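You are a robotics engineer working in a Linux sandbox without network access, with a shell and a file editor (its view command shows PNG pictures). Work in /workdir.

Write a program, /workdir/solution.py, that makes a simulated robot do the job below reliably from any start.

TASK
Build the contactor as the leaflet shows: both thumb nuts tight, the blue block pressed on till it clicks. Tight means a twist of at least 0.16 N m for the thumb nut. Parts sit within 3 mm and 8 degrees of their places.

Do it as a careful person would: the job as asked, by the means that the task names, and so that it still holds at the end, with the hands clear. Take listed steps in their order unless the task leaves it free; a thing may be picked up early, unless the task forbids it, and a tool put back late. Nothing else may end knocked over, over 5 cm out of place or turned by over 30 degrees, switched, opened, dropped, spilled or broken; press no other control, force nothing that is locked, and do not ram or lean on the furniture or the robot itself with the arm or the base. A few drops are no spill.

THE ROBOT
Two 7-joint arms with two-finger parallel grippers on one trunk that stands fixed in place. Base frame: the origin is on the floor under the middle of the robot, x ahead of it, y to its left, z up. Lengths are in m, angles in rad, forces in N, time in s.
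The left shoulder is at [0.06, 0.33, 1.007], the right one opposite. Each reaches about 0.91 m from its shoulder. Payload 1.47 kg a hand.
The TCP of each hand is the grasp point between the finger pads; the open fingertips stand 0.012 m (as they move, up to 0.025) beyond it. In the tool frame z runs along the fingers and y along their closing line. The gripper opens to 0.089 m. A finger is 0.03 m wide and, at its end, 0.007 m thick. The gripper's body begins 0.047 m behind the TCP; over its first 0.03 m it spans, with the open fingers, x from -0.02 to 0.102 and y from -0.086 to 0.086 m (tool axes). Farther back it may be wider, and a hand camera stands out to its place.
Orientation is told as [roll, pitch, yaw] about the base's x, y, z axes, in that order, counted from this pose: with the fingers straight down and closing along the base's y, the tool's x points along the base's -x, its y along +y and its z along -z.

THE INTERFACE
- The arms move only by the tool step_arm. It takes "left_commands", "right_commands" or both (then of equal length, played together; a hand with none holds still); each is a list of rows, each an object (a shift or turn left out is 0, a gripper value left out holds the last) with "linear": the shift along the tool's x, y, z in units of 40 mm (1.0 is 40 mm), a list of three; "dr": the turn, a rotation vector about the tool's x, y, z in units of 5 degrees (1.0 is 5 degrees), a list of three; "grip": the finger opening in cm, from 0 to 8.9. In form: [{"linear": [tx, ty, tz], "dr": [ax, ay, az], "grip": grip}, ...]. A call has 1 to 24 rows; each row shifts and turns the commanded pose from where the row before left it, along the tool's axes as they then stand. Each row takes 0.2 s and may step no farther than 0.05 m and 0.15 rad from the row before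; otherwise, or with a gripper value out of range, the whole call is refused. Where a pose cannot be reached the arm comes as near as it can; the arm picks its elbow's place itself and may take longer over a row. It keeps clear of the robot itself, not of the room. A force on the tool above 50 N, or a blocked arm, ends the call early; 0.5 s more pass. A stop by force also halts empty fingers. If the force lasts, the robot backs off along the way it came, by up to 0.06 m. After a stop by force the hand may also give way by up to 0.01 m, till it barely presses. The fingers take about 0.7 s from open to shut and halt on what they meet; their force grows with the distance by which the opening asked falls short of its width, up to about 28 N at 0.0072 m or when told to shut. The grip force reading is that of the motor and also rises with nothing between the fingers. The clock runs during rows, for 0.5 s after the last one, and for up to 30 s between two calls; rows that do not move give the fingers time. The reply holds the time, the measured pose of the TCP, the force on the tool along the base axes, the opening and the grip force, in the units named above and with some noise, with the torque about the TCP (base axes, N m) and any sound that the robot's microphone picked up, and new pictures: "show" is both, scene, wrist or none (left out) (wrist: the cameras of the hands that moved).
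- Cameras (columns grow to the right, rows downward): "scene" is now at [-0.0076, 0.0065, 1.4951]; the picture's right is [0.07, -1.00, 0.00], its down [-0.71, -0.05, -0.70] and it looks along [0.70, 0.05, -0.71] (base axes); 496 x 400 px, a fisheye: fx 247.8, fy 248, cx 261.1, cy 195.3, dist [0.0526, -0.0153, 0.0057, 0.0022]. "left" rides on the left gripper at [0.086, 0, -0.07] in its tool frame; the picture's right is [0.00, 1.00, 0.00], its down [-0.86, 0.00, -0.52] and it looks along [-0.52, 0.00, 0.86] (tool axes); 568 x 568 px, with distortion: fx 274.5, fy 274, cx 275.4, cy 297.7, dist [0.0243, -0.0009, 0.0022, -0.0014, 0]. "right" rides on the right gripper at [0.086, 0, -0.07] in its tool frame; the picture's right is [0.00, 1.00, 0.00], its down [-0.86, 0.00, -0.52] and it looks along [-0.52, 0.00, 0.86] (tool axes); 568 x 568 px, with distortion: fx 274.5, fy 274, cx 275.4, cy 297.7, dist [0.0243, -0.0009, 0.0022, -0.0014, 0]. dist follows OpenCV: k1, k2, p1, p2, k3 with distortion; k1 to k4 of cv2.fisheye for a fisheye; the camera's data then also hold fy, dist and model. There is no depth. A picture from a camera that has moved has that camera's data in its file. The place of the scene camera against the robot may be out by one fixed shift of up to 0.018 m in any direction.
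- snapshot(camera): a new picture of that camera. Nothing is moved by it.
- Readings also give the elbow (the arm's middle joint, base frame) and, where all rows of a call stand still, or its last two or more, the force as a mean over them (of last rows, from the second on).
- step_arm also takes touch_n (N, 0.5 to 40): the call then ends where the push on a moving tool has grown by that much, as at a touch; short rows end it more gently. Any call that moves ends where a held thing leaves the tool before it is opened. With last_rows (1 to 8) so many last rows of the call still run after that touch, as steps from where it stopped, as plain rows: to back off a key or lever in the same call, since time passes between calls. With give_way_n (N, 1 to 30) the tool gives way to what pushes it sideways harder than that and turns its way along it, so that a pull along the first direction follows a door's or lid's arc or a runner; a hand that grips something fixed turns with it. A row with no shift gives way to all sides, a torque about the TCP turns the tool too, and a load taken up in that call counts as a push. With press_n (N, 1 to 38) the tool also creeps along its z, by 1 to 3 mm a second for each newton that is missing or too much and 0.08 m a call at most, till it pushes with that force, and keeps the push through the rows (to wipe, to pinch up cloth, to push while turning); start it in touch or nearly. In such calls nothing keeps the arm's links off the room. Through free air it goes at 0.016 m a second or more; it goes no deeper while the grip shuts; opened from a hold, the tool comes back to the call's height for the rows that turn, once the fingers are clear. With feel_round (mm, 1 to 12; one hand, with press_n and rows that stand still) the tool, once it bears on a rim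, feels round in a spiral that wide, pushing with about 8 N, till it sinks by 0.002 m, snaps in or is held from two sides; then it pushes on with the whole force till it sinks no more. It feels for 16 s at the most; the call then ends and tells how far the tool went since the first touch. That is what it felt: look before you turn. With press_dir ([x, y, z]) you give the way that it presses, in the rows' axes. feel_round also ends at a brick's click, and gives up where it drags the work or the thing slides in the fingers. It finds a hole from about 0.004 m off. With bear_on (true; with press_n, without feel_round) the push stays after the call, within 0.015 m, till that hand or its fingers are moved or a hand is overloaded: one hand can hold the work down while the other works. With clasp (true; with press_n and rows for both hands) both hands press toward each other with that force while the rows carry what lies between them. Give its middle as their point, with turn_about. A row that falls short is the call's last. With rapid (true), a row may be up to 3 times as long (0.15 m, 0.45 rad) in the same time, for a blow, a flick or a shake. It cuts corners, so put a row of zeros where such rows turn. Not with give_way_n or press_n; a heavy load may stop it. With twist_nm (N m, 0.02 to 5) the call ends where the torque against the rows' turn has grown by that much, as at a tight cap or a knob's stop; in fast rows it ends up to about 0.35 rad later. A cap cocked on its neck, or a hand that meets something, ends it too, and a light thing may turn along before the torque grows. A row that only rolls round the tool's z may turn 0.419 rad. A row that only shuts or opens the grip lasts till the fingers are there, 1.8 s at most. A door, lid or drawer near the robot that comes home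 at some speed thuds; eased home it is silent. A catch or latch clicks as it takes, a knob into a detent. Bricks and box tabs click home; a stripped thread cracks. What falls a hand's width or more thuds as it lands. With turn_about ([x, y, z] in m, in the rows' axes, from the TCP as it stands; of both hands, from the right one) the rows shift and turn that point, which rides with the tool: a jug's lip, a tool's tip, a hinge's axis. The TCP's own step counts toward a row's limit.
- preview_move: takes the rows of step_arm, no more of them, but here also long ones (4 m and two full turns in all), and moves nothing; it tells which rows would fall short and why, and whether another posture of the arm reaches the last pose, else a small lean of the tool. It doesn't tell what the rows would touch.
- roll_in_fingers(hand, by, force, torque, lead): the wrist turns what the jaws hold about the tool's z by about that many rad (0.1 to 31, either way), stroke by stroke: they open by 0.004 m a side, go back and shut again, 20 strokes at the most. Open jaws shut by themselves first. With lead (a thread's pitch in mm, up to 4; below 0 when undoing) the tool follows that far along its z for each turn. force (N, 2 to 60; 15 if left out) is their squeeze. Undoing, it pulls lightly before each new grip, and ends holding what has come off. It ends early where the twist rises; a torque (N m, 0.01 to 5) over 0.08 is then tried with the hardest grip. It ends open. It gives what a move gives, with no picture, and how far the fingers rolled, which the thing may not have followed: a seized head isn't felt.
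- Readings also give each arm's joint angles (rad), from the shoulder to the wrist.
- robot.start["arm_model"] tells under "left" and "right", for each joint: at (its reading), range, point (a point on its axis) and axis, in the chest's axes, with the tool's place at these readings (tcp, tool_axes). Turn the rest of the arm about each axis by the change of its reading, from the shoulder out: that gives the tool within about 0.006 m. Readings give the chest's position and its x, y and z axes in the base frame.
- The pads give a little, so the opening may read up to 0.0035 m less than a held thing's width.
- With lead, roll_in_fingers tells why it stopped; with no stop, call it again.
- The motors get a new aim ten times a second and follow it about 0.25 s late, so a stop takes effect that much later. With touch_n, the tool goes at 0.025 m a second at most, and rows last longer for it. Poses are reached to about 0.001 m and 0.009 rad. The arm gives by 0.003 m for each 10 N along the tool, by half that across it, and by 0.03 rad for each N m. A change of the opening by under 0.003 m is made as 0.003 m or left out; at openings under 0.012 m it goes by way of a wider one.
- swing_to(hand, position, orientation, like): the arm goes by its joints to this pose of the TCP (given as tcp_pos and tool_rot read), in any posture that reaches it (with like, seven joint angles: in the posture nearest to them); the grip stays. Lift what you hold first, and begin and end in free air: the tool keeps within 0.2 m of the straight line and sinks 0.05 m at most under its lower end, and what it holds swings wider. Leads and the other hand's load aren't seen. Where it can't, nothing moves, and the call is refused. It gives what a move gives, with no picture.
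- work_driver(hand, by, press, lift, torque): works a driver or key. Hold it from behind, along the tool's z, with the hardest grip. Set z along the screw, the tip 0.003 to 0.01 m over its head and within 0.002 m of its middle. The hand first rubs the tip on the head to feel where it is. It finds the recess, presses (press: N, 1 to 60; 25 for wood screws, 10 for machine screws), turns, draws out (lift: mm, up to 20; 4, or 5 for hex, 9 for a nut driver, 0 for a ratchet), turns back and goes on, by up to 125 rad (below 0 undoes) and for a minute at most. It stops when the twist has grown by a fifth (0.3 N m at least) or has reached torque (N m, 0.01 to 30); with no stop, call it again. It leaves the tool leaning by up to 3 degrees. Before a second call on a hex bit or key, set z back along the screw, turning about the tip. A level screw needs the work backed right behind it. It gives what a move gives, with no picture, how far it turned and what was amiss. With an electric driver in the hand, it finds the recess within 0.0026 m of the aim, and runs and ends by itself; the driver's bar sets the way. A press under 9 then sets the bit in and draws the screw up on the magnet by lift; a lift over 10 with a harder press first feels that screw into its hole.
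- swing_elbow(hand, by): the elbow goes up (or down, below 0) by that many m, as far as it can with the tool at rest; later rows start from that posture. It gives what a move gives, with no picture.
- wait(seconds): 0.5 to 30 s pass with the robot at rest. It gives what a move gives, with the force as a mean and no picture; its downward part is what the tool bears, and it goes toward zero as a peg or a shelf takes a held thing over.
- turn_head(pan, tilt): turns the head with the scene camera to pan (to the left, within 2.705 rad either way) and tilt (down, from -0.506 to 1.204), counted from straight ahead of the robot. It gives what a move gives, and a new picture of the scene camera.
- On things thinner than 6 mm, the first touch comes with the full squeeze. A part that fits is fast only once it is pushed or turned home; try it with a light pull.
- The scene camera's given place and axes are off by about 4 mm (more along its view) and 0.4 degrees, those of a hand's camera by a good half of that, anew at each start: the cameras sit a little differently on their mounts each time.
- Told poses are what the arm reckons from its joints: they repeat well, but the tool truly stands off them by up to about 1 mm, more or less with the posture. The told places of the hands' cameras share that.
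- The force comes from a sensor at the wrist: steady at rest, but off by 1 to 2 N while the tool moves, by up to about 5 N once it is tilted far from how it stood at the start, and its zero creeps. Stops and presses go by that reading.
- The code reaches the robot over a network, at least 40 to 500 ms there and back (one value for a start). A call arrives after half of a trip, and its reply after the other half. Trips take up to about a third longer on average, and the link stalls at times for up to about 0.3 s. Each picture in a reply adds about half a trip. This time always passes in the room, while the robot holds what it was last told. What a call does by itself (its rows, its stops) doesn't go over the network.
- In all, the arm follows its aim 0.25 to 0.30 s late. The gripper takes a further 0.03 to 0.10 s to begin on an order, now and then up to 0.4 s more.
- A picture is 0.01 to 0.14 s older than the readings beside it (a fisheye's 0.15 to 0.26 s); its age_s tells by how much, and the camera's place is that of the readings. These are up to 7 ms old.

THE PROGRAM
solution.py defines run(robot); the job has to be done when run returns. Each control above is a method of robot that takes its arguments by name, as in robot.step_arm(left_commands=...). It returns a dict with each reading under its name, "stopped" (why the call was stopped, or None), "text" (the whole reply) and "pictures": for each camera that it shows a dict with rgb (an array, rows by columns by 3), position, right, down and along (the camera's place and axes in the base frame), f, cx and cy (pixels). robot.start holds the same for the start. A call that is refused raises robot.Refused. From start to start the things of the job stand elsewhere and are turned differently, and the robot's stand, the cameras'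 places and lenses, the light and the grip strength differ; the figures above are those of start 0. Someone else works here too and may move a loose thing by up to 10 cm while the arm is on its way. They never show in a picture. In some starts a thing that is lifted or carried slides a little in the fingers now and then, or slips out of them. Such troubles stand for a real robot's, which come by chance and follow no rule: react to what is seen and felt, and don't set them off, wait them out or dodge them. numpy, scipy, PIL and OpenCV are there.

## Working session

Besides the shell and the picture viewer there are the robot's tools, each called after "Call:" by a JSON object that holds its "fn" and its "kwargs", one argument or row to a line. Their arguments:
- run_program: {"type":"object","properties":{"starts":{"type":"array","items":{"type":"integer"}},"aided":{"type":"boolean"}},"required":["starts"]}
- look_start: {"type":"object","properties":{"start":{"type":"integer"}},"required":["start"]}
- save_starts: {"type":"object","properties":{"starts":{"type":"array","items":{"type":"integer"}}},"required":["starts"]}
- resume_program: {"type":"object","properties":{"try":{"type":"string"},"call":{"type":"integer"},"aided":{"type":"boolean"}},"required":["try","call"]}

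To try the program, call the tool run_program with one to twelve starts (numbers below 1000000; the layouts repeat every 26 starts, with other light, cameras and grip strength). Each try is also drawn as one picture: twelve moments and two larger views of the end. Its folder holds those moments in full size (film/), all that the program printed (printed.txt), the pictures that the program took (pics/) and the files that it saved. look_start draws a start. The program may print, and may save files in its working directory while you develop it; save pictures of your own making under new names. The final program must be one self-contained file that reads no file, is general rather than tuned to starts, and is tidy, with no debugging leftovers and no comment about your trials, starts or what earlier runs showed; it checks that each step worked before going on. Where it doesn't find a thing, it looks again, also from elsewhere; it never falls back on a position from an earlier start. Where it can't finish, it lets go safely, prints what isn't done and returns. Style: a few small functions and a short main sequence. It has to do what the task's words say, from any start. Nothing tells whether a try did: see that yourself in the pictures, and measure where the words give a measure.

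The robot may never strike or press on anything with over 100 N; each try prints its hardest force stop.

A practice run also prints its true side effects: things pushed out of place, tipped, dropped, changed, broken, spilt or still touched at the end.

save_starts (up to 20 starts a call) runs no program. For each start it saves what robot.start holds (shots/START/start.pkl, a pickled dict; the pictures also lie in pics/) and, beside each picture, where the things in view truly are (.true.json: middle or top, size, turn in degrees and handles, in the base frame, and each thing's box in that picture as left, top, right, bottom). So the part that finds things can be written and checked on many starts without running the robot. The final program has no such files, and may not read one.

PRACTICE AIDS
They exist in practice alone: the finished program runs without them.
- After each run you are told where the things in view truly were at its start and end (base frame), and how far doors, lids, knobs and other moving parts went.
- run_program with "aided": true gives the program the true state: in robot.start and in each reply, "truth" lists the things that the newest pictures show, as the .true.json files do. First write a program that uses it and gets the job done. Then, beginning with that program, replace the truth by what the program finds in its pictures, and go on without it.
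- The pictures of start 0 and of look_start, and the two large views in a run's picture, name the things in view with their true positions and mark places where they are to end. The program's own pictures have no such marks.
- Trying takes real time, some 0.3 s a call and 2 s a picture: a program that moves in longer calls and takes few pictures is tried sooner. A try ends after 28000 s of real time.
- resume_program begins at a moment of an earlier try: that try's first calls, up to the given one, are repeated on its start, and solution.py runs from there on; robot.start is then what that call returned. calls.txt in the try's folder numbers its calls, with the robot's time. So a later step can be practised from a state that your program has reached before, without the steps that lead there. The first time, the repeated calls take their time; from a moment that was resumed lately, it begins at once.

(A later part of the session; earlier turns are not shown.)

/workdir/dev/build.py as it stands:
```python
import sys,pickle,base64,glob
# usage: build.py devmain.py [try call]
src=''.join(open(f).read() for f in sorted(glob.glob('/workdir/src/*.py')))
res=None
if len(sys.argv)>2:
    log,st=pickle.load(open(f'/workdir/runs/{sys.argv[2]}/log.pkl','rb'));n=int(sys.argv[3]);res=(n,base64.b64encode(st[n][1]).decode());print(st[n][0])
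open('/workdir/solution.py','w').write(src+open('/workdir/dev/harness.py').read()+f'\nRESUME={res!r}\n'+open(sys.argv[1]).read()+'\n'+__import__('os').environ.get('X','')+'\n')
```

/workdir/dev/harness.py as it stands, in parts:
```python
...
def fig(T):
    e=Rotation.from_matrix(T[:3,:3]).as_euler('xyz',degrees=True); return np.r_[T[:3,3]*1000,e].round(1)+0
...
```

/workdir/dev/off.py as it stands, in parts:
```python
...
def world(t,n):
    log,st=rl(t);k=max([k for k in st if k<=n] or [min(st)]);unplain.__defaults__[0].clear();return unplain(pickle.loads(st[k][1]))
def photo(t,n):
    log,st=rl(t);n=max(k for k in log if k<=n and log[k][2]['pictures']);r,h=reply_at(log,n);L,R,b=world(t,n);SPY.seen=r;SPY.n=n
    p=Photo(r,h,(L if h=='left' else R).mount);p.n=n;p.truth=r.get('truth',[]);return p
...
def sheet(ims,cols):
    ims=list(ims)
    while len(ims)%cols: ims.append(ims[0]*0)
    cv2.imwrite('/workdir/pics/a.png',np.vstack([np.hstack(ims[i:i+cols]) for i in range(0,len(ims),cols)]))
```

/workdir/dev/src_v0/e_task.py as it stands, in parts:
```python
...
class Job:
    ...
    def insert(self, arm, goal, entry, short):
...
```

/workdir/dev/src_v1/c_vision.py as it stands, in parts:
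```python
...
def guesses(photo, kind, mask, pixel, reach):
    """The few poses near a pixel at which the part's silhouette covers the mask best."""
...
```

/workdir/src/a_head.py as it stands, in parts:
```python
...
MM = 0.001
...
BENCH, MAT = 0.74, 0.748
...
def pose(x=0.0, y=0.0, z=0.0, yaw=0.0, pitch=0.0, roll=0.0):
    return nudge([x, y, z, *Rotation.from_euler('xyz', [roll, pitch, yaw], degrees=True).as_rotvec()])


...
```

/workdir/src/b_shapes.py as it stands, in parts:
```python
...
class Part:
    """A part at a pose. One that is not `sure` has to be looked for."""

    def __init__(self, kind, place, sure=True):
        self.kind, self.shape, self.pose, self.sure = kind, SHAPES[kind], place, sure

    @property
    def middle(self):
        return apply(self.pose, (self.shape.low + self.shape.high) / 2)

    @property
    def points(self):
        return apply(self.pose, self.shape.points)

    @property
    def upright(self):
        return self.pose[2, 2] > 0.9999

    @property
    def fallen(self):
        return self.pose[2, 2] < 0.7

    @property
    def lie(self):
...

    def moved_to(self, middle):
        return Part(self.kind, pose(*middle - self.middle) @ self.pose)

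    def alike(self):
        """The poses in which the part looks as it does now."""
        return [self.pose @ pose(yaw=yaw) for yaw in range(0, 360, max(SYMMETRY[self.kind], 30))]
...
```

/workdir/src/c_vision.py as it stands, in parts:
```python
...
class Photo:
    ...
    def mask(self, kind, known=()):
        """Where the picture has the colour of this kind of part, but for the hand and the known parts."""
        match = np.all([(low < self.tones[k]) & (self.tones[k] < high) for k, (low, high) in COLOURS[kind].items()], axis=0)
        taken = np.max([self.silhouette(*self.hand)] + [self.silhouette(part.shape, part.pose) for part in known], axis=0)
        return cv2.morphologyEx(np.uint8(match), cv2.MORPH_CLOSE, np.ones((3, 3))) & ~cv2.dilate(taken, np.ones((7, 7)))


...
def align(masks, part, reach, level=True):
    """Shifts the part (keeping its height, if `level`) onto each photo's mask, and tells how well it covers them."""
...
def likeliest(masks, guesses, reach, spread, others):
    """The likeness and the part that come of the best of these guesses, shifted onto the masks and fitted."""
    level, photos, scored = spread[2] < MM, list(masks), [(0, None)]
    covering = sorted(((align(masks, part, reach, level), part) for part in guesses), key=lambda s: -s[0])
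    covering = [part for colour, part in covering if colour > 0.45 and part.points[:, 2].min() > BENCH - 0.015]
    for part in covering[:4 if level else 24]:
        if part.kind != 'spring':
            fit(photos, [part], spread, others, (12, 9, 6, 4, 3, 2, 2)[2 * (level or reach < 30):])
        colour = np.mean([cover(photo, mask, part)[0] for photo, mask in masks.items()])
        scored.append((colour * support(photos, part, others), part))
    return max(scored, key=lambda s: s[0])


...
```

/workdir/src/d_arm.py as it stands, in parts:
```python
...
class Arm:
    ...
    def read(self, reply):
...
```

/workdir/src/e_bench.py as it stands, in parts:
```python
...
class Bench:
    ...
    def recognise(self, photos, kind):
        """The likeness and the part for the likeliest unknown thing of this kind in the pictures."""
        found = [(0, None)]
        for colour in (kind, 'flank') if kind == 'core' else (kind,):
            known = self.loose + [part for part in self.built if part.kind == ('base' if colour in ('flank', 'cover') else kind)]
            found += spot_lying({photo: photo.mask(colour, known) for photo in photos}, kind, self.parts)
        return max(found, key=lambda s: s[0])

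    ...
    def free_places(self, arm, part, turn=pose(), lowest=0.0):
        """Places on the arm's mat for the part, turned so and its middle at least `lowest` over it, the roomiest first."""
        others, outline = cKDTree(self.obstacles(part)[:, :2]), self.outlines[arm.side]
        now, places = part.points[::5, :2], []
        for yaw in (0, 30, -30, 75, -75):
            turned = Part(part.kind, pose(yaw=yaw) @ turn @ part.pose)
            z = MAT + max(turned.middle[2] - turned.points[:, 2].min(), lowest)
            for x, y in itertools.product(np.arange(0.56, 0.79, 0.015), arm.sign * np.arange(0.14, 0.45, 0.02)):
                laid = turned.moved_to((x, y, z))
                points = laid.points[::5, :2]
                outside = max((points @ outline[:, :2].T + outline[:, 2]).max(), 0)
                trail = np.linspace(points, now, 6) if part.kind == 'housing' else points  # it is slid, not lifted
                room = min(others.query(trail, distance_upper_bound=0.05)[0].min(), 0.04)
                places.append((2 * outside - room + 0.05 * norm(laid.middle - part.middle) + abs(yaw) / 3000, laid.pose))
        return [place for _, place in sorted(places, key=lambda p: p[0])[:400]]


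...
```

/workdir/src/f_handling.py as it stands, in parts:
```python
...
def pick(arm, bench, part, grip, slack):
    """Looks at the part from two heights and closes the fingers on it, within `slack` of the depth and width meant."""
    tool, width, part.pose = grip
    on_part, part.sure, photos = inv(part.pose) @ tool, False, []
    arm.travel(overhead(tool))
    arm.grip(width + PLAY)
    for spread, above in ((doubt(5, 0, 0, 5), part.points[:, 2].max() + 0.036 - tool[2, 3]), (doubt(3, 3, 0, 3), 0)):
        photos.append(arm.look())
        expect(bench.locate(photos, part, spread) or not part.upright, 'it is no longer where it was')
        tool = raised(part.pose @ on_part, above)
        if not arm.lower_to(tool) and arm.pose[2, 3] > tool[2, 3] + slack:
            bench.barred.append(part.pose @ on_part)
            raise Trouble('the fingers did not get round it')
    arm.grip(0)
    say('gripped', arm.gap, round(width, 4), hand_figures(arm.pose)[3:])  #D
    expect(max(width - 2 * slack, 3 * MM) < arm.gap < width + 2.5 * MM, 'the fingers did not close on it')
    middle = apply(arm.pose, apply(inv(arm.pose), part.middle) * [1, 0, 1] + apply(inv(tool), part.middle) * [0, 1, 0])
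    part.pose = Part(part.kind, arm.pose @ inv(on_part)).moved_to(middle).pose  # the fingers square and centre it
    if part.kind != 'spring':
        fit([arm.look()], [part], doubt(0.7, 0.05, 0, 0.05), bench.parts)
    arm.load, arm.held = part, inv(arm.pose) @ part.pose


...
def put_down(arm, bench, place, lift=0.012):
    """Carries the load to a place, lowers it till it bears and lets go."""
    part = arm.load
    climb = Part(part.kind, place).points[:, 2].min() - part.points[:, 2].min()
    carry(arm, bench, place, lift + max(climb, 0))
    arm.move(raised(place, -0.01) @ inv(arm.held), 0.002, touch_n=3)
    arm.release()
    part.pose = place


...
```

```bash
cd /workdir && cat dev/harness.py; cat dev/off.py; cat dev/t12.py; cat dev/t10.py; nproc; free -g; ls runs
```

```text
# ======== DEV HARNESS
import pickle, base64, sys, traceback, types, time
import warnings;warnings.simplefilter("ignore")
np.set_printoptions(precision=2, suppress=True, linewidth=200)
class Spy:
    def __init__(s, robot, n=0):
        s._r=robot; s.start=s.last=s.seen=robot.start; s.Refused=robot.Refused; s.n=n; s.log={}; s.hook=None
    def __getattr__(s, name):
        if name.startswith('_'): raise AttributeError(name)
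        f=getattr(s._r,name)
        def call(**kw):
            r=f(**kw); s.n+=1; s.last=r
            q=dict(r); q['pictures']={k:{a:b for a,b in v.items() if a!='rgb'} for k,v in r.get('pictures',{}).items()}
            if q['pictures']: s.seen=r
            s.log[s.n]=(name,kw,q)
            if r.get('stopped') and 'as much as was asked' not in r['stopped']: say('STOPPED',r['stopped'][:110])
            if r.get('heard'): say('HEARD',r['heard'])
            return r
        return call
    def __reduce__(s): return (int,())
def fig(T):
    e=Rotation.from_matrix(T[:3,:3]).as_euler('xyz',degrees=True); return np.r_[T[:3,3]*1000,e].round(1)+0
LINES=[]
def say(*a): LINES.append(' '.join(' '.join(map(str,(f'[{SPY.n}]',)+a)).split()).replace('[ ','['))
def truth(kind): return [(t['centre'],t['yaw'],t['tilt']) for t in SPY.seen.get('truth',[]) if t['name'].endswith(kind)]
def err(part):
    ts=sorted(truth(part.kind),key=lambda t:norm(t[0]-part.middle))
    if not ts: return ''
    return f"T{((ts[0][0]-part.middle)*1000).round(1)} {wrap(ts[0][1]-yaw_of(part.pose),SYMMETRY[part.kind]):.0f} {ts[0][2]}"
def plain(o):
    if isinstance(o,Part): return ('Part',id(o),{k:v for k,v in o.__dict__.items() if k!='shape'})
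    if isinstance(o,Arm): return ('Arm',id(o),{k:plain(v) for k,v in o.__dict__.items() if k!='robot'})
    if isinstance(o,Bench): return ('Bench',id(o),{k:plain(v) for k,v in o.__dict__.items()})
    if isinstance(o,list): return [plain(x) for x in o]
    return o
def unplain(o,memo={}):
    if isinstance(o,tuple) and o[0] in('Part','Arm','Bench'):
        if o[1] not in memo:
            p=memo[o[1]]=Part(o[2]['kind'],None) if o[0]=='Part' else Bench() if o[0]=='Bench' else Arm.__new__(Arm)
            p.__dict__.update({k:unplain(v) for k,v in o[2].items()})
            if o[0]=='Arm': p.robot=SPY
        return memo[o[1]]
    if isinstance(o,list): return [unplain(x) for x in o]
    return o
STATES={};WORLD=[]
def mark(tag):
    STATES[SPY.n]=(tag,pickle.dumps(plain(WORLD))); say('=====',tag,'t',SPY.last['time_s'])
def run(robot):
    global SPY
    SPY=Spy(robot,RESUME[0] if RESUME else 0)
    try:
        if RESUME: WORLD[:]=unplain(pickle.loads(base64.b64decode(RESUME[1])))
        devmain(SPY)
    except BaseException: say('CRASH',traceback.format_exc()[-700:])
    pickle.dump((SPY.log,STATES),open('log.pkl','wb'))
    open('say.txt','w').write('\n'.join(LINES)+'\n')
    print('\n'.join([l[:150] for l in LINES if any(k in l for k in('TROUBLE','CRASH','DONE'))][-5:]))
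import sys,glob,pickle,functools,re
sys.path.insert(0,'/workdir/dev')
from data import runlog,reply_at,NAMES
exec(''.join(open(f).read() for f in sorted(glob.glob('/workdir/src/*.py'))))
exec(open('/workdir/dev/harness.py').read())
SPY=types.SimpleNamespace(n=0,seen={})
rl=functools.lru_cache(None)(runlog)
def world(t,n):
    log,st=rl(t);k=max([k for k in st if k<=n] or [min(st)]);unplain.__defaults__[0].clear();return unplain(pickle.loads(st[k][1]))
def photo(t,n):
    log,st=rl(t);n=max(k for k in log if k<=n and log[k][2]['pictures']);r,h=reply_at(log,n);L,R,b=world(t,n);SPY.seen=r;SPY.n=n
    p=Photo(r,h,(L if h=='left' else R).mount);p.n=n;p.truth=r.get('truth',[]);return p
def says(t): return [(int(l[1:l.index(']')]),l[l.index(']')+2:].strip()) for l in open(f'/workdir/runs/{t}/say.txt') if l[0]=='[']
def draw(p,parts,others=(),img=None,half=70,sc=3,at=None,text=''):
    c=p.project(parts[0].middle if at is None else at).astype(int).clip(half,567-half)
    im=np.uint8((p.image if img is None else img).clip(0,255));im=np.repeat(im.reshape(568,568,1),3,2) if im.size==568*568 else im
    im=cv2.resize(im[c[1]-half:c[1]+half,c[0]-half:c[0]+half,::-1],None,fx=sc,fy=sc,interpolation=cv2.INTER_CUBIC)
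    for part in parts:
        for q in visible_edges(p,part,others)[1]: cv2.circle(im,tuple(((q-c+half+.5)*sc).astype(int).tolist()),1 if sc>2.5 else 0,(0,255,0),-1)
    cv2.putText(im,text,(3,14),0,.45,(0,255,255),1)
    return im
def sheet(ims,cols):
    ims=list(ims)
    while len(ims)%cols: ims.append(ims[0]*0)
    cv2.imwrite('/workdir/pics/a.png',np.vstack([np.hstack(ims[i:i+cols]) for i in range(0,len(ims),cols)]))
exec(open('/workdir/dev/off.py').read())
# usage: t12.py try:n,n ...   re-run recognise on the look_around that ended at call n
ims=[]
for a in sys.argv[1:]:
    t,ns=a.split(':')
    for n in map(int,ns.split(',')):
        kind=[l for k,l in says(t) if k==n and l.startswith('search')][0].split()[1]
        ps=[photo(t,n)]
        for i in (0,1): ps.insert(0,photo(t,ps[0].n-1))
        L,R,b=world(t,n);b.loose=[p for p in b.loose if p.sure];t0=time.time()
        sc,p=b.recognise(ps,kind);print(t,n,kind,round(sc,2),p and fig(p.pose),p and err(p),'%.0fs'%(time.time()-t0))
        if p: ims+=[draw(ps[0],[p],b.parts,half=45,sc=2.6,text=f'{t[9:]}:{n} {sc:.2f}')]
if ims: sheet(ims,min(6,len(ims)))
exec(open('/workdir/dev/off.py').read())
from data import load,STARTS
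FALL=len(sys.argv)>1
def pick(arm,bench,part,grip,slack):
    arm.aim=arm.pose=grip[0];arm.gap=grip[1];part.pose=grip[2];arm.load=part;arm.held=inv(arm.pose)@part.pose;part.sure=False
    out.append('%d/%d/w%d'%(*hand_figures(arm.pose)[3:5].round(),arm.gap*1000+.5))
def put_down(arm,bench,place,lift=0):
    arm.load.pose=place;out.append('>%d,%d,%d'%(*arm.load.middle[:2]*1000,hand_figures(place@inv(arm.held))[3]));arm.load=None
def spares(arms,bench,kind): return [p for p in bench.loose if p.kind==kind]
Arm.park=lambda s:0
rng=np.random.default_rng(0)
for s in STARTS[:4 if FALL else 8]:
    st,L,TR=load(s);rob=types.SimpleNamespace(start=st,Refused=Exception)
    arms=[Arm(rob,h) for h in KITS];b=Bench();t=time.time()
    b.loose=[Part(k,pose(x,y,z,yaw)) for k,x,y,z,yaw in TR]
    for h in KITS: b.outlines[h]=ConvexHull(np.vstack([p.points[:,:2] for p in b.loose if p.kind in KITS[h]])).equations
    b.pins=[Part('pin',p.pose) for p in b.loose if p.kind=='spring']
    base=b.loose.pop(0);out=[];base.pose=WORKPLACE;b.built.append(base)
    for step in STEPS:
        mate=next(p for p in b.built if p.kind==step.mate);place=mate.pose@step.seat;out.append('|'+step.kind[:3]);n=len(out)
        if FALL and step.kind not in('housing','cover'):
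            p=min(spares(0,b,step.kind),key=lambda p:abs(p.middle[1]));pit=rng.choice([90,90,180]) if step.kind not in REVERSIBLE+('carrier',) else 90
            q=Part(p.kind,pose(yaw=rng.uniform(0,360))@pose(roll=pit));p.pose=q.moved_to((.7,.03*np.sign(p.middle[1]),BENCH+np.ptp(q.points[:,2])/2)).pose
        try: arm=fetch(arms,b,step.kind,place);part=arm.load;arm.load=None
        except Trouble as e: out.append('FAIL '+str(e));part=spares(0,b,step.kind)[0]
        if len(out)==n+1 and not FALL and out[-1].split('/')[1] in '048': del out[-2:]
        b.loose.remove(part);part.pose=place;b.built.append(part)
    print(s,round(time.time()-t),' '.join(out))
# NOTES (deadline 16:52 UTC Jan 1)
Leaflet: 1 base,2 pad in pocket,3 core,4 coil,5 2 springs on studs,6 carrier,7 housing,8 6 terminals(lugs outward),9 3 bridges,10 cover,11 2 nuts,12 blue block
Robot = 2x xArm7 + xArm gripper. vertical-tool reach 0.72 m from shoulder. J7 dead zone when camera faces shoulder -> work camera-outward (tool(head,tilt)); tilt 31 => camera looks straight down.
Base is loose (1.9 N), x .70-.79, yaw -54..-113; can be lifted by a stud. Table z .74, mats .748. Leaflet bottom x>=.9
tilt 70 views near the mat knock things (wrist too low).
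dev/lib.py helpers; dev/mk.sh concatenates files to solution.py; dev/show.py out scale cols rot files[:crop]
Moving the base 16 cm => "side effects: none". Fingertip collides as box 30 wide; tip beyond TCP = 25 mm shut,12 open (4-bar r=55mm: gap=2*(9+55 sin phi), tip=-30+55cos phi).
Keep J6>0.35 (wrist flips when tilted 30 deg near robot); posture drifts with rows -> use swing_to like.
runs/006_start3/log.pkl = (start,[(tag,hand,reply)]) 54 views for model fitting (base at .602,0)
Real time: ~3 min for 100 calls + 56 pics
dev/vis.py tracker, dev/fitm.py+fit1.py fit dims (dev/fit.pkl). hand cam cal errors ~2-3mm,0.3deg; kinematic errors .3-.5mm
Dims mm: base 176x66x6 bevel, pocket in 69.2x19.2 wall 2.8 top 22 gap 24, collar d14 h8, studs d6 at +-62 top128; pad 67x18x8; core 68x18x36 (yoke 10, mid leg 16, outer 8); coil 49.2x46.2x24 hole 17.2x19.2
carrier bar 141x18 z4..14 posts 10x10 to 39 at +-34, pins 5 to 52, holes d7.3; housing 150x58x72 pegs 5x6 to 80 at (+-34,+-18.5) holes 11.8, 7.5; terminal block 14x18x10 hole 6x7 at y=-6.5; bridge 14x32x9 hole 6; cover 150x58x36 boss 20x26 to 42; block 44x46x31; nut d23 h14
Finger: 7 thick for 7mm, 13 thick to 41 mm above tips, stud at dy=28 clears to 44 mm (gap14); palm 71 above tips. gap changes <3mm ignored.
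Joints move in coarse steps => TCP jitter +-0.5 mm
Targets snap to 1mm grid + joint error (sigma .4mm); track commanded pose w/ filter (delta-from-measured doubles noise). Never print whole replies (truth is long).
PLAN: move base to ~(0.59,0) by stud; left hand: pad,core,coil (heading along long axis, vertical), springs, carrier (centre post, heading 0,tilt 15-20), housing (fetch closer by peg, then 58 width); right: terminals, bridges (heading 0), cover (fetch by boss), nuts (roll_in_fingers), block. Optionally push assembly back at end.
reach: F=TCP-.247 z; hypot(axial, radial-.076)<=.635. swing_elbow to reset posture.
runs/009_start{27,31,32,35,40,44,46,47} (9 views per hand): survey+calib views log.pkl (aided truth)
2
               total        used        free      shared  buff/cache   available
Mem:               3           0           3           0           0           3
Swap:              0           0           0
002_start1
004_start6
005_start3
006_start3
007_start3
008_start3
009_start27
009_start31
009_start32
009_start35
009_start40
009_start44
009_start46
009_start47
010_start3
011_start27
011_start3
012_start31
012_start32
012_start44
013_start31
014_start31
015_start31
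016_start100
016_start101
016_start102
016_start103
016_start104
016_start105
016_start27
016_start3
017_start101
017_start106
017_start107
017_start108
017_start109
017_start110
017_start27
017_start3
018_start31
019_start31
020_start31
020_start32
020_start35
020_start40
020_start46
020_start47
```

```bash
cd /workdir && for s in 31 32 35 40 46 47; do grep -m3 "search base" runs/020_start$s/say.txt | cut -c1-170; done; python dev/t12.py 020_start40:$(grep -m1 "search base" runs/020_start40/say.txt | sed 's/\[\([0-9]*\)\].*/\1/')
```

```text
[54] search base [0.74 -0.01] 0.3 (array([717.3, -1.5, 739.6, 0. , -0.4, 90.5]), 'T[-0.3 -0.1 0.9] 5 0') [([0.717, -0.002, 0.804], -84.0, 0)]
[60] search base [0.72 -0. ] 0.39 (array([715.3, -1.3, 741.2, 0.5, 0.1, 91.3]), 'T[1.1 -0.8 -0.7] 5 0')
[54] search base [0.74 -0.01] 0.42 (array([759.1, -33.2, 744.5, -0.4, -0.5, 75.9]), 'T[2.5 3.6 -4. ] -3 0')
[54] search base [0.74 -0.01] 0.55 (array([783.7, -33.2, 740.8, -1.2, -0.3, 90. ]), 'T[1.6 1.5 -0.2] 1 0')
[54] search base [0.74 -0.01] 0.25 (array([703.8, 6.4, 731.4, 0. , 0.3, 106.9]), 'T[-0.7 1.3 9.1] 5 0') [([0.703, 0.008, 0.804], -68.0, 0)]
[62] search base [0.7 0.01] 0.26 (array([702.4, 8.3, 743.7, 0.1, -0.5, 118. ]), 'T[0.3 0.1 -3.2] -6 0') [([0.703, 0.008, 0.804], -68.0, 0)]
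[70] search base [0.78 -0.03] 0.21 (array([707.9, 4.4, 741.3, -0.8, -1.4, 106.5]), 'T[-4.5 5.4 -0.8] 5 0') [([0.703, 0.008, 0.804], -68.0, 0)]
[54] search base [0.74 -0.01] 0.31 (array([791.5, 19.7, 742.4, 0.1, -1. , 88.2]), 'T[2.4 1.4 -1.9] -5 0') [([0.794, 0.02, 0.804], -97.0, 0)]
[62] search base [0.79 0.02] 0.32 (array([792.4, 20.2, 739.5, 0.4, 0. , 88.3]), 'T[1.2 -0.2 1. ] -5 0') [([0.794, 0.02, 0.804], -97.0, 0)]
[70] search base [0.78 -0.03] 0.3 (array([792.4, 19.6, 742.9, 1.1, -0.1, 87.9]), 'T[0.4 0.5 -2.4] -5 0') [([0.794, 0.02, 0.804], -97.0, 0)]
[54] search base [0.74 -0.01] 0.63 (array([746.5, 14.2, 744.8, -178.4, 0.3, -113.6]), 'T[-2.2 1.3 122.7] 1 0')
[62] search base [0.75 0.01] 0.39 (array([746. , 13.9, 733.1, 174.2, -3.4, -108.7]), 'T[7.2 2.6 134. ] -4 0')
[70] search base [0.74 0.01] 0.35 (array([745.3, 14.8, 730.8, -169.5, -3.7, -116.7]), 'T[-7.8 9.1 135.5] 4 0') [([0.746, 0.015, 0.804], -113.0, 0)]
020_start40 54 base 0.33 [702.9   6.5 738.1   0.    0.1 107.7] T[0.2 1.4 2.4] 4 0 7s
```

```bash
cd /workdir && cat > dev/t13.py <<'E'
exec(open('/workdir/dev/off.py').read())
t,n=sys.argv[1],int(sys.argv[2]);kind=sys.argv[3]
ps=[photo(t,n)]
for i in (0,1): ps.insert(0,photo(t,ps[0].n-1))
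L,R,b=world(t,n);b.loose=[p for p in b.loose if p.sure]
def likeliest(masks, guesses, reach, spread, others):
    level, photos, scored = spread[2] < MM, list(masks), [(0, None)]
    print('blob',fig(guesses[0].pose),reach)
    covering = sorted(((align(masks, part, reach, level), part) for part in guesses), key=lambda s: -s[0])
    for c,p in covering[:6]: print(round(c,2),fig(p.pose))
    return scored[0]
b.recognise(ps,kind)
sheet([cv2.resize(np.uint8(p.image[...,::-1]),(400,400)) for p in ps]+[cv2.resize(np.repeat(p.mask(kind,b.loose)[...,None]*255,3,2),(400,400)) for p in ps],3)
E
python dev/t13.py 020_start40 54 base
```

```text
blob [707.1   4.  709.5   0.    0.    0. ] 40
0.87 [703.    8.3 722.3   0.    0.  112. ]
0.78 [704.2   6.2 727.1   0.    0.  104. ]
0.77 [703.4   5.9 720.4   0.    0.  120. ]
0.69 [704.7   4.8 727.5   0.    0.  128. ]
0.65 [706.8   4.3 737.3   0.    0.   96. ]
0.59 [706.7   2.8 739.    0.    0.  136. ]
```

View /workdir/pics/a.png

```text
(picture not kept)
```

```bash
cd /workdir && cp -r src dev/src_v2 && python - <<'E'
import re
def sub(f,a,b,n=1):
    s=open('src/'+f).read(); assert s.count(a)>=1,(f,a); open('src/'+f,'w').write(s.replace(a,b))
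sub('b_shapes.py','''    @property
    def upright(self):''','''    @property
    def bottom(self):
        return self.points[:, 2].min()

    @property
    def top(self):
        return self.points[:, 2].max()

    @property
    def upright(self):''')
sub('b_shapes.py','''    def moved_to(self, middle):
        return Part(self.kind, pose(*middle - self.middle) @ self.pose)
''','''    def moved_to(self, middle):
        """The part with its middle there, or as much higher as keeps it out of the bench."""
        x, y, z = middle - self.middle
        return Part(self.kind, pose(x, y, max(z, BENCH - 3 * MM - self.bottom)) @ self.pose)
''')
sub('c_vision.py',"part.points[:, 2].min() > BENCH - 0.015","part.bottom > BENCH - 0.015")
sub('e_bench.py',"turned.points[:, 2].min()","turned.bottom")
sub('f_handling.py',"part.points[:, 2].max()","part.top")
sub('f_handling.py',"Part(part.kind, place).points[:, 2].min() - part.points[:, 2].min()","Part(part.kind, place).bottom - part.bottom")
sub('g_building.py',"part.points[:, 2].max()","part.top")
E
cat > dev/sub.py <<'E'
def sub(f,a,b):
    s=open('/workdir/src/'+f).read(); assert s.count(a)==1,(f,s.count(a),a); open('/workdir/src/'+f,'w').write(s.replace(a,b))
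E
python dev/t12.py 020_start40:54,62 020_start31:54 020_start32:54 020_start35:54 020_start46:54 020_start47:54; timeout 400 python dev/t10.py
```

```text
020_start40 54 base 0.75 [703.9   6.7 740.6  -0.1   0.  112.3] T[-0.9  1.3 -0.1] -0 0 6s
020_start40 62 base 0.64 [702.9   8.  739.9   0.    0.1 112.7] T[ 0.2 -0.1  0.6] -1 0 7s
020_start31 54 base 0.77 [716.7  -1.3 740.6   0.   -0.1  95.5] T[ 0.3 -0.6 -0.1] 0 0 7s
020_start32 54 base 0.77 [760.9 -31.5 740.1   0.    0.3  73.7] T[0.  1.2 0.4] -1 0 6s
020_start35 54 base 0.74 [784.2 -33.1 740.7  -0.1   0.2  90.7] T[-0.1  0.9 -0.2] 0 0 10s
020_start46 54 base 0.75 [793.8  20.3 741.4  -0.2   0.2  83.2] T[ 0.4 -0.6 -0.9] -0 0 10s
020_start47 54 base 0.73 [746.7  14.8 740.8   0.    0.2  67.6] T[-0.8  0.1 -0.3] -1 0 7s
27 1 |hou -11/20/w5 >755,299,-10 79/0/w58 |cov 13/30/w20 >725,-279,13 -77/0/w58
31 1 |hou 12/20/w5 >755,259,-18 72/4/w58 |cov 0/20/w20 >725,-259,0 -90/0/w58
32 1 |hou -14/20/w5 >785,319,-43 46/12/w58 |cov -5/20/w20 >725,-279,-4 -95/0/w58
35 2 |hou -5/20/w5 >740,239,-4 85/0/w58 |cov 2/20/w20 >710,-259,2 -88/0/w58
40 2 |hou -2/30/w5 >770,279,-32 58/8/w58 |cov -7/30/w20 >755,-239,-6 -97/0/w58
44 1 |hou 15/20/w5 >755,299,-15 75/0/w58 |cov 2/20/w20 >710,-279,2 -88/0/w58
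46 1 |hou -9/20/w5 >770,279,-39 51/8/w58 |cov 2/30/w20 >725,-219,2 -88/0/w58
47 1 |hou 12/20/w5 >755,299,-18 72/0/w58 |cov 5/30/w20 >725,-259,5 -85/0/w58
```

```bash
cd /workdir && python dev/build.py dev/m6.py && python -c "import ast;ast.parse(open('solution.py').read())"
```

```text
(no output)
```

Call:
{"fn": "run_program", "kwargs": {
  "starts": [3,27,31,44,101,104,107,111],
  "aided": true
}}

```text
start 3: the program ran to its end; ended at 2166 s after 796 calls; force stops 0; side effects: none; picture: runs/021_start3/film.png
truly, at the start (base frame, m): contactor base middle [0.761, 0.0, 0.804], turned -92.0 degrees; buffer pad middle [0.584, 0.196, 0.752], turned -90.0 degrees; magnet core middle [0.659, 0.196, 0.766], turned -90.0 degrees; contactor coil middle [0.599, 0.326, 0.76], turned -90.0 degrees; return spring middle [0.684, 0.351, 0.77], turned -90.0 degrees; return spring middle [0.684, 0.301, 0.77], turned -90.0 degrees; armature carrier middle [0.744, 0.231, 0.774], turned -90.0 degrees; contactor housing middle [0.829, 0.292, 0.788], turned -90.0 degrees; copper terminal middle [0.574, -0.16, 0.754], turned 90.0 degrees; copper terminal middle [0.658, -0.16, 0.754], turned -90.0 degrees; contact bridge middle [0.73, -0.16, 0.752], turned -90.0 degrees; copper terminal middle [0.574, -0.21, 0.754], turned 90.0 degrees; copper terminal middle [0.658, -0.21, 0.754], turned -90.0 degrees; contact bridge middle [0.73, -0.21, 0.752], turned -90.0 degrees; copper terminal middle [0.574, -0.26, 0.754], turned 90.0 degrees; copper terminal middle [0.658, -0.26, 0.754], turned -90.0 degrees
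truly, at the end (base frame, m): contactor base middle [0.616, 0.007, 0.804], turned -90.0 degrees; magnet core middle [0.616, 0.008, 0.772], turned -90.0 degrees; contactor coil middle [0.616, 0.008, 0.777], turned -90.0 degrees; return spring middle [0.616, -0.056, 0.776], turned -90.0 degrees; return spring middle [0.614, 0.07, 0.776], turned -73.0 degrees; armature carrier middle [0.616, 0.007, 0.82], turned -90.0 degrees; contactor housing middle [0.666, 0.201, 0.788], turned 2.0 degrees; copper terminal middle [0.574, -0.16, 0.754], turned 90.0 degrees; copper terminal middle [0.658, -0.16, 0.754], turned -90.0 degrees; contact bridge middle [0.73, -0.16, 0.752], turned -90.0 degrees; copper terminal middle [0.574, -0.21, 0.754], turned 90.0 degrees; copper terminal middle [0.658, -0.21, 0.754], turned -90.0 degrees; contact bridge middle [0.73, -0.21, 0.752], turned -90.0 degrees; copper terminal middle [0.574, -0.26, 0.754], turned 90.0 degrees; copper terminal middle [0.658, -0.26, 0.754], turned -90.0 degrees; contact bridge middle [0.73, -0.26, 0.752], turned -90.0 degrees
[583] TROUBLE housing it was not found
[719] TROUBLE housing the fingers did not get round it
[746] TROUBLE housing the fingers did not get round it
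[794] TROUBLE housing the fingers did not get round it
[796] CRASH Traceback (most recent call last): File "solution.py", line 1180, in run devmain(SPY) ~~~~~~~^^^^^ File "solution.py", line 1223, in devma

start 27: the program ran to its end; ended at 2114 s after 977 calls; force stops 0; side effects: none; picture: runs/021_start27/film.png
truly, at the start (base frame, m): contactor base middle [0.731, 0.033, 0.804], turned -54.0 degrees; buffer pad middle [0.578, 0.271, 0.752], turned -101.0 degrees; magnet core middle [0.652, 0.256, 0.766], turned -101.0 degrees; contactor coil middle [0.618, 0.395, 0.76], turned -101.0 degrees; armature carrier middle [0.742, 0.274, 0.774], turned -101.0 degrees; contactor housing middle [0.837, 0.316, 0.788], turned -101.0 degrees; copper terminal middle [0.576, -0.248, 0.754], turned 103.0 degrees; copper terminal middle [0.659, -0.229, 0.754], turned -77.0 degrees; contact bridge middle [0.729, -0.213, 0.752], turned -77.0 degrees; copper terminal middle [0.587, -0.297, 0.754], turned 103.0 degrees; copper terminal middle [0.67, -0.278, 0.754], turned -77.0 degrees; contact bridge middle [0.74, -0.262, 0.752], turned -77.0 degrees; copper terminal middle [0.598, -0.345, 0.754], turned 103.0 degrees; copper terminal middle [0.681, -0.327, 0.754], turned -77.0 degrees; contact bridge middle [0.751, -0.311, 0.752], turned -77.0 degrees; arc cover middle [0.846, -0.3, 0.769], turned -77.0 degrees
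truly, at the end (base frame, m): contactor base middle [0.614, 0.008, 0.804], turned -89.0 degrees; contactor coil middle [0.615, 0.007, 0.777], turned -89.0 degrees; return spring middle [0.615, -0.055, 0.776], turned -123.0 degrees; armature carrier middle [0.614, 0.008, 0.82], turned -89.0 degrees; contactor housing middle [0.666, 0.3, 0.788], turned -15.0 degrees; copper terminal middle [0.576, -0.248, 0.754], turned 103.0 degrees; copper terminal middle [0.659, -0.229, 0.754], turned -77.0 degrees; contact bridge middle [0.729, -0.213, 0.752], turned -77.0 degrees; copper terminal middle [0.587, -0.297, 0.754], turned 103.0 degrees; copper terminal middle [0.67, -0.278, 0.754], turned -77.0 degrees; contact bridge middle [0.74, -0.262, 0.752], turned -77.0 degrees; copper terminal middle [0.598, -0.345, 0.754], turned 103.0 degrees; copper terminal middle [0.681, -0.327, 0.754], turned -77.0 degrees; contact bridge middle [0.751, -0.311, 0.752], turned -77.0 degrees; arc cover middle [0.846, -0.3, 0.769], turned -77.0 degrees; thumb nut middle [0.681, -0.388, 0.755], turned -77.0 degrees
[605] TROUBLE housing it was not found
[731] TROUBLE housing it was not found
[857] TROUBLE housing it was not found
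[975] TROUBLE housing the fingers did not get round it
[977] CRASH Traceback (most recent call last): File "solution.py", line 1180, in run devmain(SPY) ~~~~~~~^^^^^ File "solution.py", line 1223, in devma

start 31: the program ran to its end; ended at 2733 s after 1356 calls; force stops 0; side effects: none; picture: runs/021_start31/film.png
truly, at the start (base frame, m): contactor base middle [0.717, -0.002, 0.804], turned -84.0 degrees; buffer pad middle [0.627, 0.188, 0.752], turned -78.0 degrees; magnet core middle [0.701, 0.203, 0.766], turned -78.0 degrees; contactor coil middle [0.615, 0.318, 0.76], turned -78.0 degrees; return spring middle [0.703, 0.311, 0.77], turned -78.0 degrees; armature carrier middle [0.777, 0.255, 0.774], turned -78.0 degrees; contactor housing middle [0.847, 0.331, 0.788], turned -78.0 degrees; copper terminal middle [0.578, -0.19, 0.754], turned 90.0 degrees; copper terminal middle [0.662, -0.191, 0.754], turned -90.0 degrees; contact bridge middle [0.734, -0.191, 0.752], turned -90.0 degrees; copper terminal middle [0.577, -0.24, 0.754], turned 90.0 degrees; copper terminal middle [0.662, -0.241, 0.754], turned -90.0 degrees; contact bridge middle [0.733, -0.241, 0.752], turned -90.0 degrees; copper terminal middle [0.577, -0.29, 0.754], turned 90.0 degrees; copper terminal middle [0.661, -0.291, 0.754], turned -90.0 degrees; contact bridge middle [0.733, -0.291, 0.752], turned -90.0 degrees
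truly, at the end (base frame, m): contactor base middle [0.616, 0.007, 0.804], turned -90.0 degrees; contactor housing middle [0.617, 0.007, 0.786], turned -90.0 degrees; arc cover middle [0.617, 0.008, 0.839], turned -90.0 degrees; thumb nut middle [0.616, 0.069, 0.861], turned -101.0 degrees; thumb nut middle [0.621, -0.202, 0.755], turned -90.0 degrees; auxiliary block middle [0.737, -0.381, 0.764], turned -90.0 degrees; kitting board middle [0.708, -0.301, 0.744], turned -90.0 degrees; kitting board middle [0.736, 0.277, 0.751], turned -78.0 degrees
[964] TROUBLE nut it was not found
[1128] TROUBLE nut it does not go down onto its seat
[1236] TROUBLE nut it was not found
[1354] TROUBLE nut it was not found
[1356] CRASH Traceback (most recent call last): File "solution.py", line 1180, in run devmain(SPY) ~~~~~~~^^^^^ File "solution.py", line 1223, in devm

start 44: the program ran to its end; ended at 3178 s after 1515 calls; force stops 0; side effects: none; picture: runs/021_start44/film.png
truly, at the start (base frame, m): contactor base middle [0.79, 0.004, 0.804], turned -66.0 degrees; buffer pad middle [0.623, 0.216, 0.752], turned -75.0 degrees; magnet core middle [0.695, 0.235, 0.766], turned -75.0 degrees; contactor coil middle [0.604, 0.346, 0.76], turned -75.0 degrees; return spring middle [0.68, 0.392, 0.77], turned -75.0 degrees; return spring middle [0.693, 0.343, 0.77], turned -75.0 degrees; armature carrier middle [0.769, 0.291, 0.774], turned -75.0 degrees; contactor housing middle [0.836, 0.37, 0.788], turned -75.0 degrees; copper terminal middle [0.562, -0.215, 0.754], turned 92.0 degrees; copper terminal middle [0.646, -0.213, 0.754], turned -88.0 degrees; contact bridge middle [0.718, -0.211, 0.752], turned -88.0 degrees; copper terminal middle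 [0.563, -0.265, 0.754], turned 92.0 degrees; copper terminal middle [0.648, -0.263, 0.754], turned -88.0 degrees; contact bridge middle [0.719, -0.261, 0.752], turned -88.0 degrees; copper terminal middle [0.564, -0.315, 0.754], turned 92.0 degrees; copper terminal middle [0.649, -0.313, 0.754], turned -88.0 degrees
truly, at the end (base frame, m): contactor base middle [0.616, 0.009, 0.804], turned -91.0 degrees; contactor housing middle [0.616, 0.009, 0.786], turned -91.0 degrees; arc cover middle [0.617, 0.009, 0.839], turned -91.0 degrees; thumb nut middle [0.62, -0.219, 0.755], turned -86.0 degrees; auxiliary block middle [0.728, -0.4, 0.764], turned -88.0 degrees; kitting board middle [0.696, -0.321, 0.744], turned -88.0 degrees; kitting board middle [0.727, 0.311, 0.751], turned -75.0 degrees
[1065] TROUBLE nut it does not go down onto its seat
[1235] TROUBLE nut it does not go down onto its seat
[1405] TROUBLE nut it does not go down onto its seat
[1513] TROUBLE nut it was not found
[1515] CRASH Traceback (most recent call last): File "solution.py", line 1180, in run devmain(SPY) ~~~~~~~^^^^^ File "solution.py", line 1223, in devm

start 101: the program ran to its end; ended at 1066 s after 314 calls; force stops 0; side effects: none; picture: runs/021_start101/film.png
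truly, at the start (base frame, m): contactor base middle [0.786, 0.0, 0.804], turned -81.0 degrees; buffer pad middle [0.582, 0.183, 0.752], turned -92.0 degrees; magnet core middle [0.657, 0.18, 0.766], turned -92.0 degrees; contactor coil middle [0.601, 0.312, 0.76], turned -92.0 degrees; return spring middle [0.687, 0.334, 0.77], turned -92.0 degrees; armature carrier middle [0.743, 0.212, 0.774], turned -92.0 degrees; contactor housing middle [0.83, 0.269, 0.788], turned -92.0 degrees; copper terminal middle [0.592, -0.153, 0.754], turned 82.0 degrees; copper terminal middle [0.676, -0.164, 0.754], turned -98.0 degrees; contact bridge middle [0.747, -0.174, 0.752], turned -98.0 degrees; copper terminal middle [0.585, -0.202, 0.754], turned 82.0 degrees; copper terminal middle [0.669, -0.214, 0.754], turned -98.0 degrees; contact bridge middle [0.74, -0.224, 0.752], turned -98.0 degrees; copper terminal middle [0.579, -0.252, 0.754], turned 82.0 degrees; copper terminal middle [0.662, -0.263, 0.754], turned -98.0 degrees; contact bridge middle [0.733, -0.273, 0.752], turned -98.0 degrees
truly, at the end (base frame, m): contactor base middle [0.615, 0.009, 0.804], turned -90.0 degrees; buffer pad middle [0.616, 0.008, 0.75], turned -90.0 degrees; magnet core middle [0.715, 0.123, 0.757], turned -90.0 degrees; contactor coil middle [0.601, 0.312, 0.76], turned -92.0 degrees; armature carrier middle [0.744, 0.212, 0.774], turned -90.0 degrees; contactor housing middle [0.83, 0.269, 0.788], turned -92.0 degrees; copper terminal middle [0.592, -0.153, 0.754], turned 82.0 degrees; copper terminal middle [0.676, -0.164, 0.754], turned -98.0 degrees; contact bridge middle [0.747, -0.174, 0.752], turned -98.0 degrees; copper terminal middle [0.585, -0.202, 0.754], turned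 82.0 degrees; copper terminal middle [0.669, -0.214, 0.754], turned -98.0 degrees; contact bridge middle [0.74, -0.224, 0.752], turned -98.0 degrees; copper terminal middle [0.579, -0.252, 0.754], turned 82.0 degrees; copper terminal middle [0.662, -0.263, 0.754], turned -98.0 degrees; contact bridge middle [0.733, -0.273, 0.752], turned -98.0 degrees; arc cover middle [0.826, -0.296, 0.769], turned -98.0 degrees
[240] TROUBLE core the fingers cannot get at it
[276] TROUBLE core the fingers cannot get at it
[294] TROUBLE core the fingers cannot get at it
[312] TROUBLE core the fingers cannot get at it
[314] CRASH Traceback (most recent call last): File "solution.py", line 1180, in run devmain(SPY) ~~~~~~~^^^^^ File "solution.py", line 1223, in devma

start 104: the program ran to its end; ended at 2826 s after 1521 calls; force stops 0; side effects: none; picture: runs/021_start104/film.png
truly, at the start (base frame, m): contactor base middle [0.739, 0.01, 0.804], turned -92.0 degrees; buffer pad middle [0.599, 0.22, 0.752], turned -81.0 degrees; magnet core middle [0.673, 0.232, 0.766], turned -81.0 degrees; contactor coil middle [0.593, 0.35, 0.76], turned -81.0 degrees; return spring middle [0.673, 0.389, 0.77], turned -81.0 degrees; return spring middle [0.681, 0.34, 0.77], turned -81.0 degrees; armature carrier middle [0.751, 0.281, 0.774], turned -81.0 degrees; contactor housing middle [0.825, 0.354, 0.788], turned -81.0 degrees; copper terminal middle [0.59, -0.225, 0.754], turned 97.0 degrees; copper terminal middle [0.674, -0.215, 0.754], turned -83.0 degrees; contact bridge middle [0.745, -0.207, 0.752], turned -83.0 degrees; copper terminal middle [0.596, -0.275, 0.754], turned 97.0 degrees; copper terminal middle [0.68, -0.265, 0.754], turned -83.0 degrees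; contact bridge middle [0.751, -0.256, 0.752], turned -83.0 degrees; copper terminal middle [0.602, -0.325, 0.754], turned 97.0 degrees; copper terminal middle [0.686, -0.314, 0.754], turned -83.0 degrees
truly, at the end (base frame, m): contactor base middle [0.617, 0.008, 0.804], turned -91.0 degrees; contactor housing middle [0.617, 0.009, 0.786], turned -91.0 degrees; arc cover middle [0.617, 0.009, 0.839], turned -91.0 degrees; thumb nut middle [0.618, 0.07, 0.861], turned -98.0 degrees; thumb nut middle [0.68, -0.22, 0.755], turned -49.0 degrees; auxiliary block middle [0.773, -0.395, 0.764], turned -83.0 degrees; kitting board middle [0.712, 0.304, 0.751], turned -81.0 degrees; kitting board middle [0.734, -0.319, 0.744], turned -83.0 degrees
[1021] TROUBLE nut it does not go down onto its seat
[1185] TROUBLE nut it does not go down onto its seat
[1349] TROUBLE nut it does not go down onto its seat
[1513] TROUBLE nut it does not go down onto its seat
[1521] CRASH Traceback (most recent call last): File "solution.py", line 1180, in run devmain(SPY) ~~~~~~~^^^^^ File "solution.py", line 1223, in devm

start 107: the program ran to its end; ended at 1660 s after 815 calls; force stops 0; side effects: none; picture: runs/021_start107/film.png
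truly, at the start (base frame, m): contactor base middle [0.761, 0.0, 0.804], turned -92.0 degrees; buffer pad middle [0.584, 0.196, 0.752], turned -90.0 degrees; magnet core middle [0.659, 0.196, 0.766], turned -90.0 degrees; contactor coil middle [0.599, 0.326, 0.76], turned -90.0 degrees; return spring middle [0.684, 0.351, 0.77], turned -90.0 degrees; return spring middle [0.684, 0.301, 0.77], turned -90.0 degrees; armature carrier middle [0.744, 0.231, 0.774], turned -90.0 degrees; contactor housing middle [0.829, 0.292, 0.788], turned -90.0 degrees; copper terminal middle [0.574, -0.16, 0.754], turned 90.0 degrees; copper terminal middle [0.658, -0.16, 0.754], turned -90.0 degrees; contact bridge middle [0.73, -0.16, 0.752], turned -90.0 degrees; copper terminal middle [0.574, -0.21, 0.754], turned 90.0 degrees; copper terminal middle [0.658, -0.21, 0.754], turned -90.0 degrees; contact bridge middle [0.73, -0.21, 0.752], turned -90.0 degrees; copper terminal middle [0.574, -0.26, 0.754], turned 90.0 degrees; copper terminal middle [0.658, -0.26, 0.754], turned -90.0 degrees
truly, at the end (base frame, m): contactor base middle [0.614, 0.008, 0.804], turned -90.0 degrees; armature carrier middle [0.615, 0.009, 0.82], turned -90.0 degrees; contactor housing middle [0.614, 0.008, 0.786], turned -90.0 degrees; copper terminal middle [0.589, 0.042, 0.824], turned 90.0 degrees; copper terminal middle [0.639, 0.041, 0.824], turned -90.0 degrees; copper terminal middle [0.59, 0.008, 0.824], turned 90.0 degrees; copper terminal middle [0.639, 0.008, 0.824], turned -90.0 degrees; copper terminal middle [0.589, -0.026, 0.824], turned 90.0 degrees; arc cover middle [0.648, -0.24, 0.769], turned -14.0 degrees; thumb nut middle [0.645, -0.32, 0.755], turned -90.0 degrees;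 thumb nut middle [0.645, -0.38, 0.755], turned -90.0 degrees; auxiliary block middle [0.735, -0.35, 0.764], turned -90.0 degrees; kitting board middle [0.705, -0.27, 0.744], turned -90.0 degrees; kitting board middle [0.709, 0.261, 0.751], turned -90.0 degrees
[690] TROUBLE cover the fingers did not get round it
[738] TROUBLE cover the fingers did not get round it
[765] TROUBLE cover the fingers did not get round it
[813] TROUBLE cover the fingers did not get round it
[815] CRASH Traceback (most recent call last): File "solution.py", line 1180, in run devmain(SPY) ~~~~~~~^^^^^ File "solution.py", line 1223, in devma

start 111: the program ran to its end; ended at 3050 s after 1608 calls; force stops 0; side effects: none; picture: runs/021_start111/film.png
truly, at the start (base frame, m): contactor base middle [0.726, 0.0, 0.804], turned -83.0 degrees; buffer pad middle [0.598, 0.263, 0.752], turned -98.0 degrees; magnet core middle [0.672, 0.253, 0.766], turned -98.0 degrees; contactor coil middle [0.63, 0.39, 0.76], turned -98.0 degrees; armature carrier middle [0.761, 0.277, 0.774], turned -98.0 degrees; contactor housing middle [0.853, 0.325, 0.788], turned -98.0 degrees; copper terminal middle [0.595, -0.185, 0.754], turned 87.0 degrees; copper terminal middle [0.679, -0.189, 0.754], turned -93.0 degrees; contact bridge middle [0.751, -0.192, 0.752], turned -93.0 degrees; copper terminal middle [0.592, -0.235, 0.754], turned 87.0 degrees; copper terminal middle [0.677, -0.239, 0.754], turned -93.0 degrees; contact bridge middle [0.748, -0.242, 0.752], turned -93.0 degrees; copper terminal middle [0.59, -0.285, 0.754], turned 87.0 degrees; copper terminal middle [0.674, -0.289, 0.754], turned -93.0 degrees; contact bridge middle [0.746, -0.292, 0.752], turned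 -93.0 degrees; arc cover middle [0.84, -0.307, 0.769], turned -93.0 degrees
truly, at the end (base frame, m): contactor base middle [0.616, 0.01, 0.804], turned -90.0 degrees; contactor housing middle [0.616, 0.009, 0.786], turned -90.0 degrees; arc cover middle [0.616, 0.009, 0.839], turned -90.0 degrees; thumb nut middle [0.622, -0.2, 0.755], turned -122.0 degrees; auxiliary block middle [0.747, -0.382, 0.764], turned -93.0 degrees; kitting board middle [0.72, -0.301, 0.744], turned -93.0 degrees; kitting board middle [0.73, 0.311, 0.751], turned -98.0 degrees
[1108] TROUBLE nut it does not go down onto its seat
[1272] TROUBLE nut it does not go down onto its seat
[1436] TROUBLE nut it does not go down onto its seat
[1600] TROUBLE nut it does not go down onto its seat
[1608] CRASH Traceback (most recent call last): File "solution.py", line 1180, in run devmain(SPY) ~~~~~~~^^^^^ File "solution.py", line 1223, in devm
```

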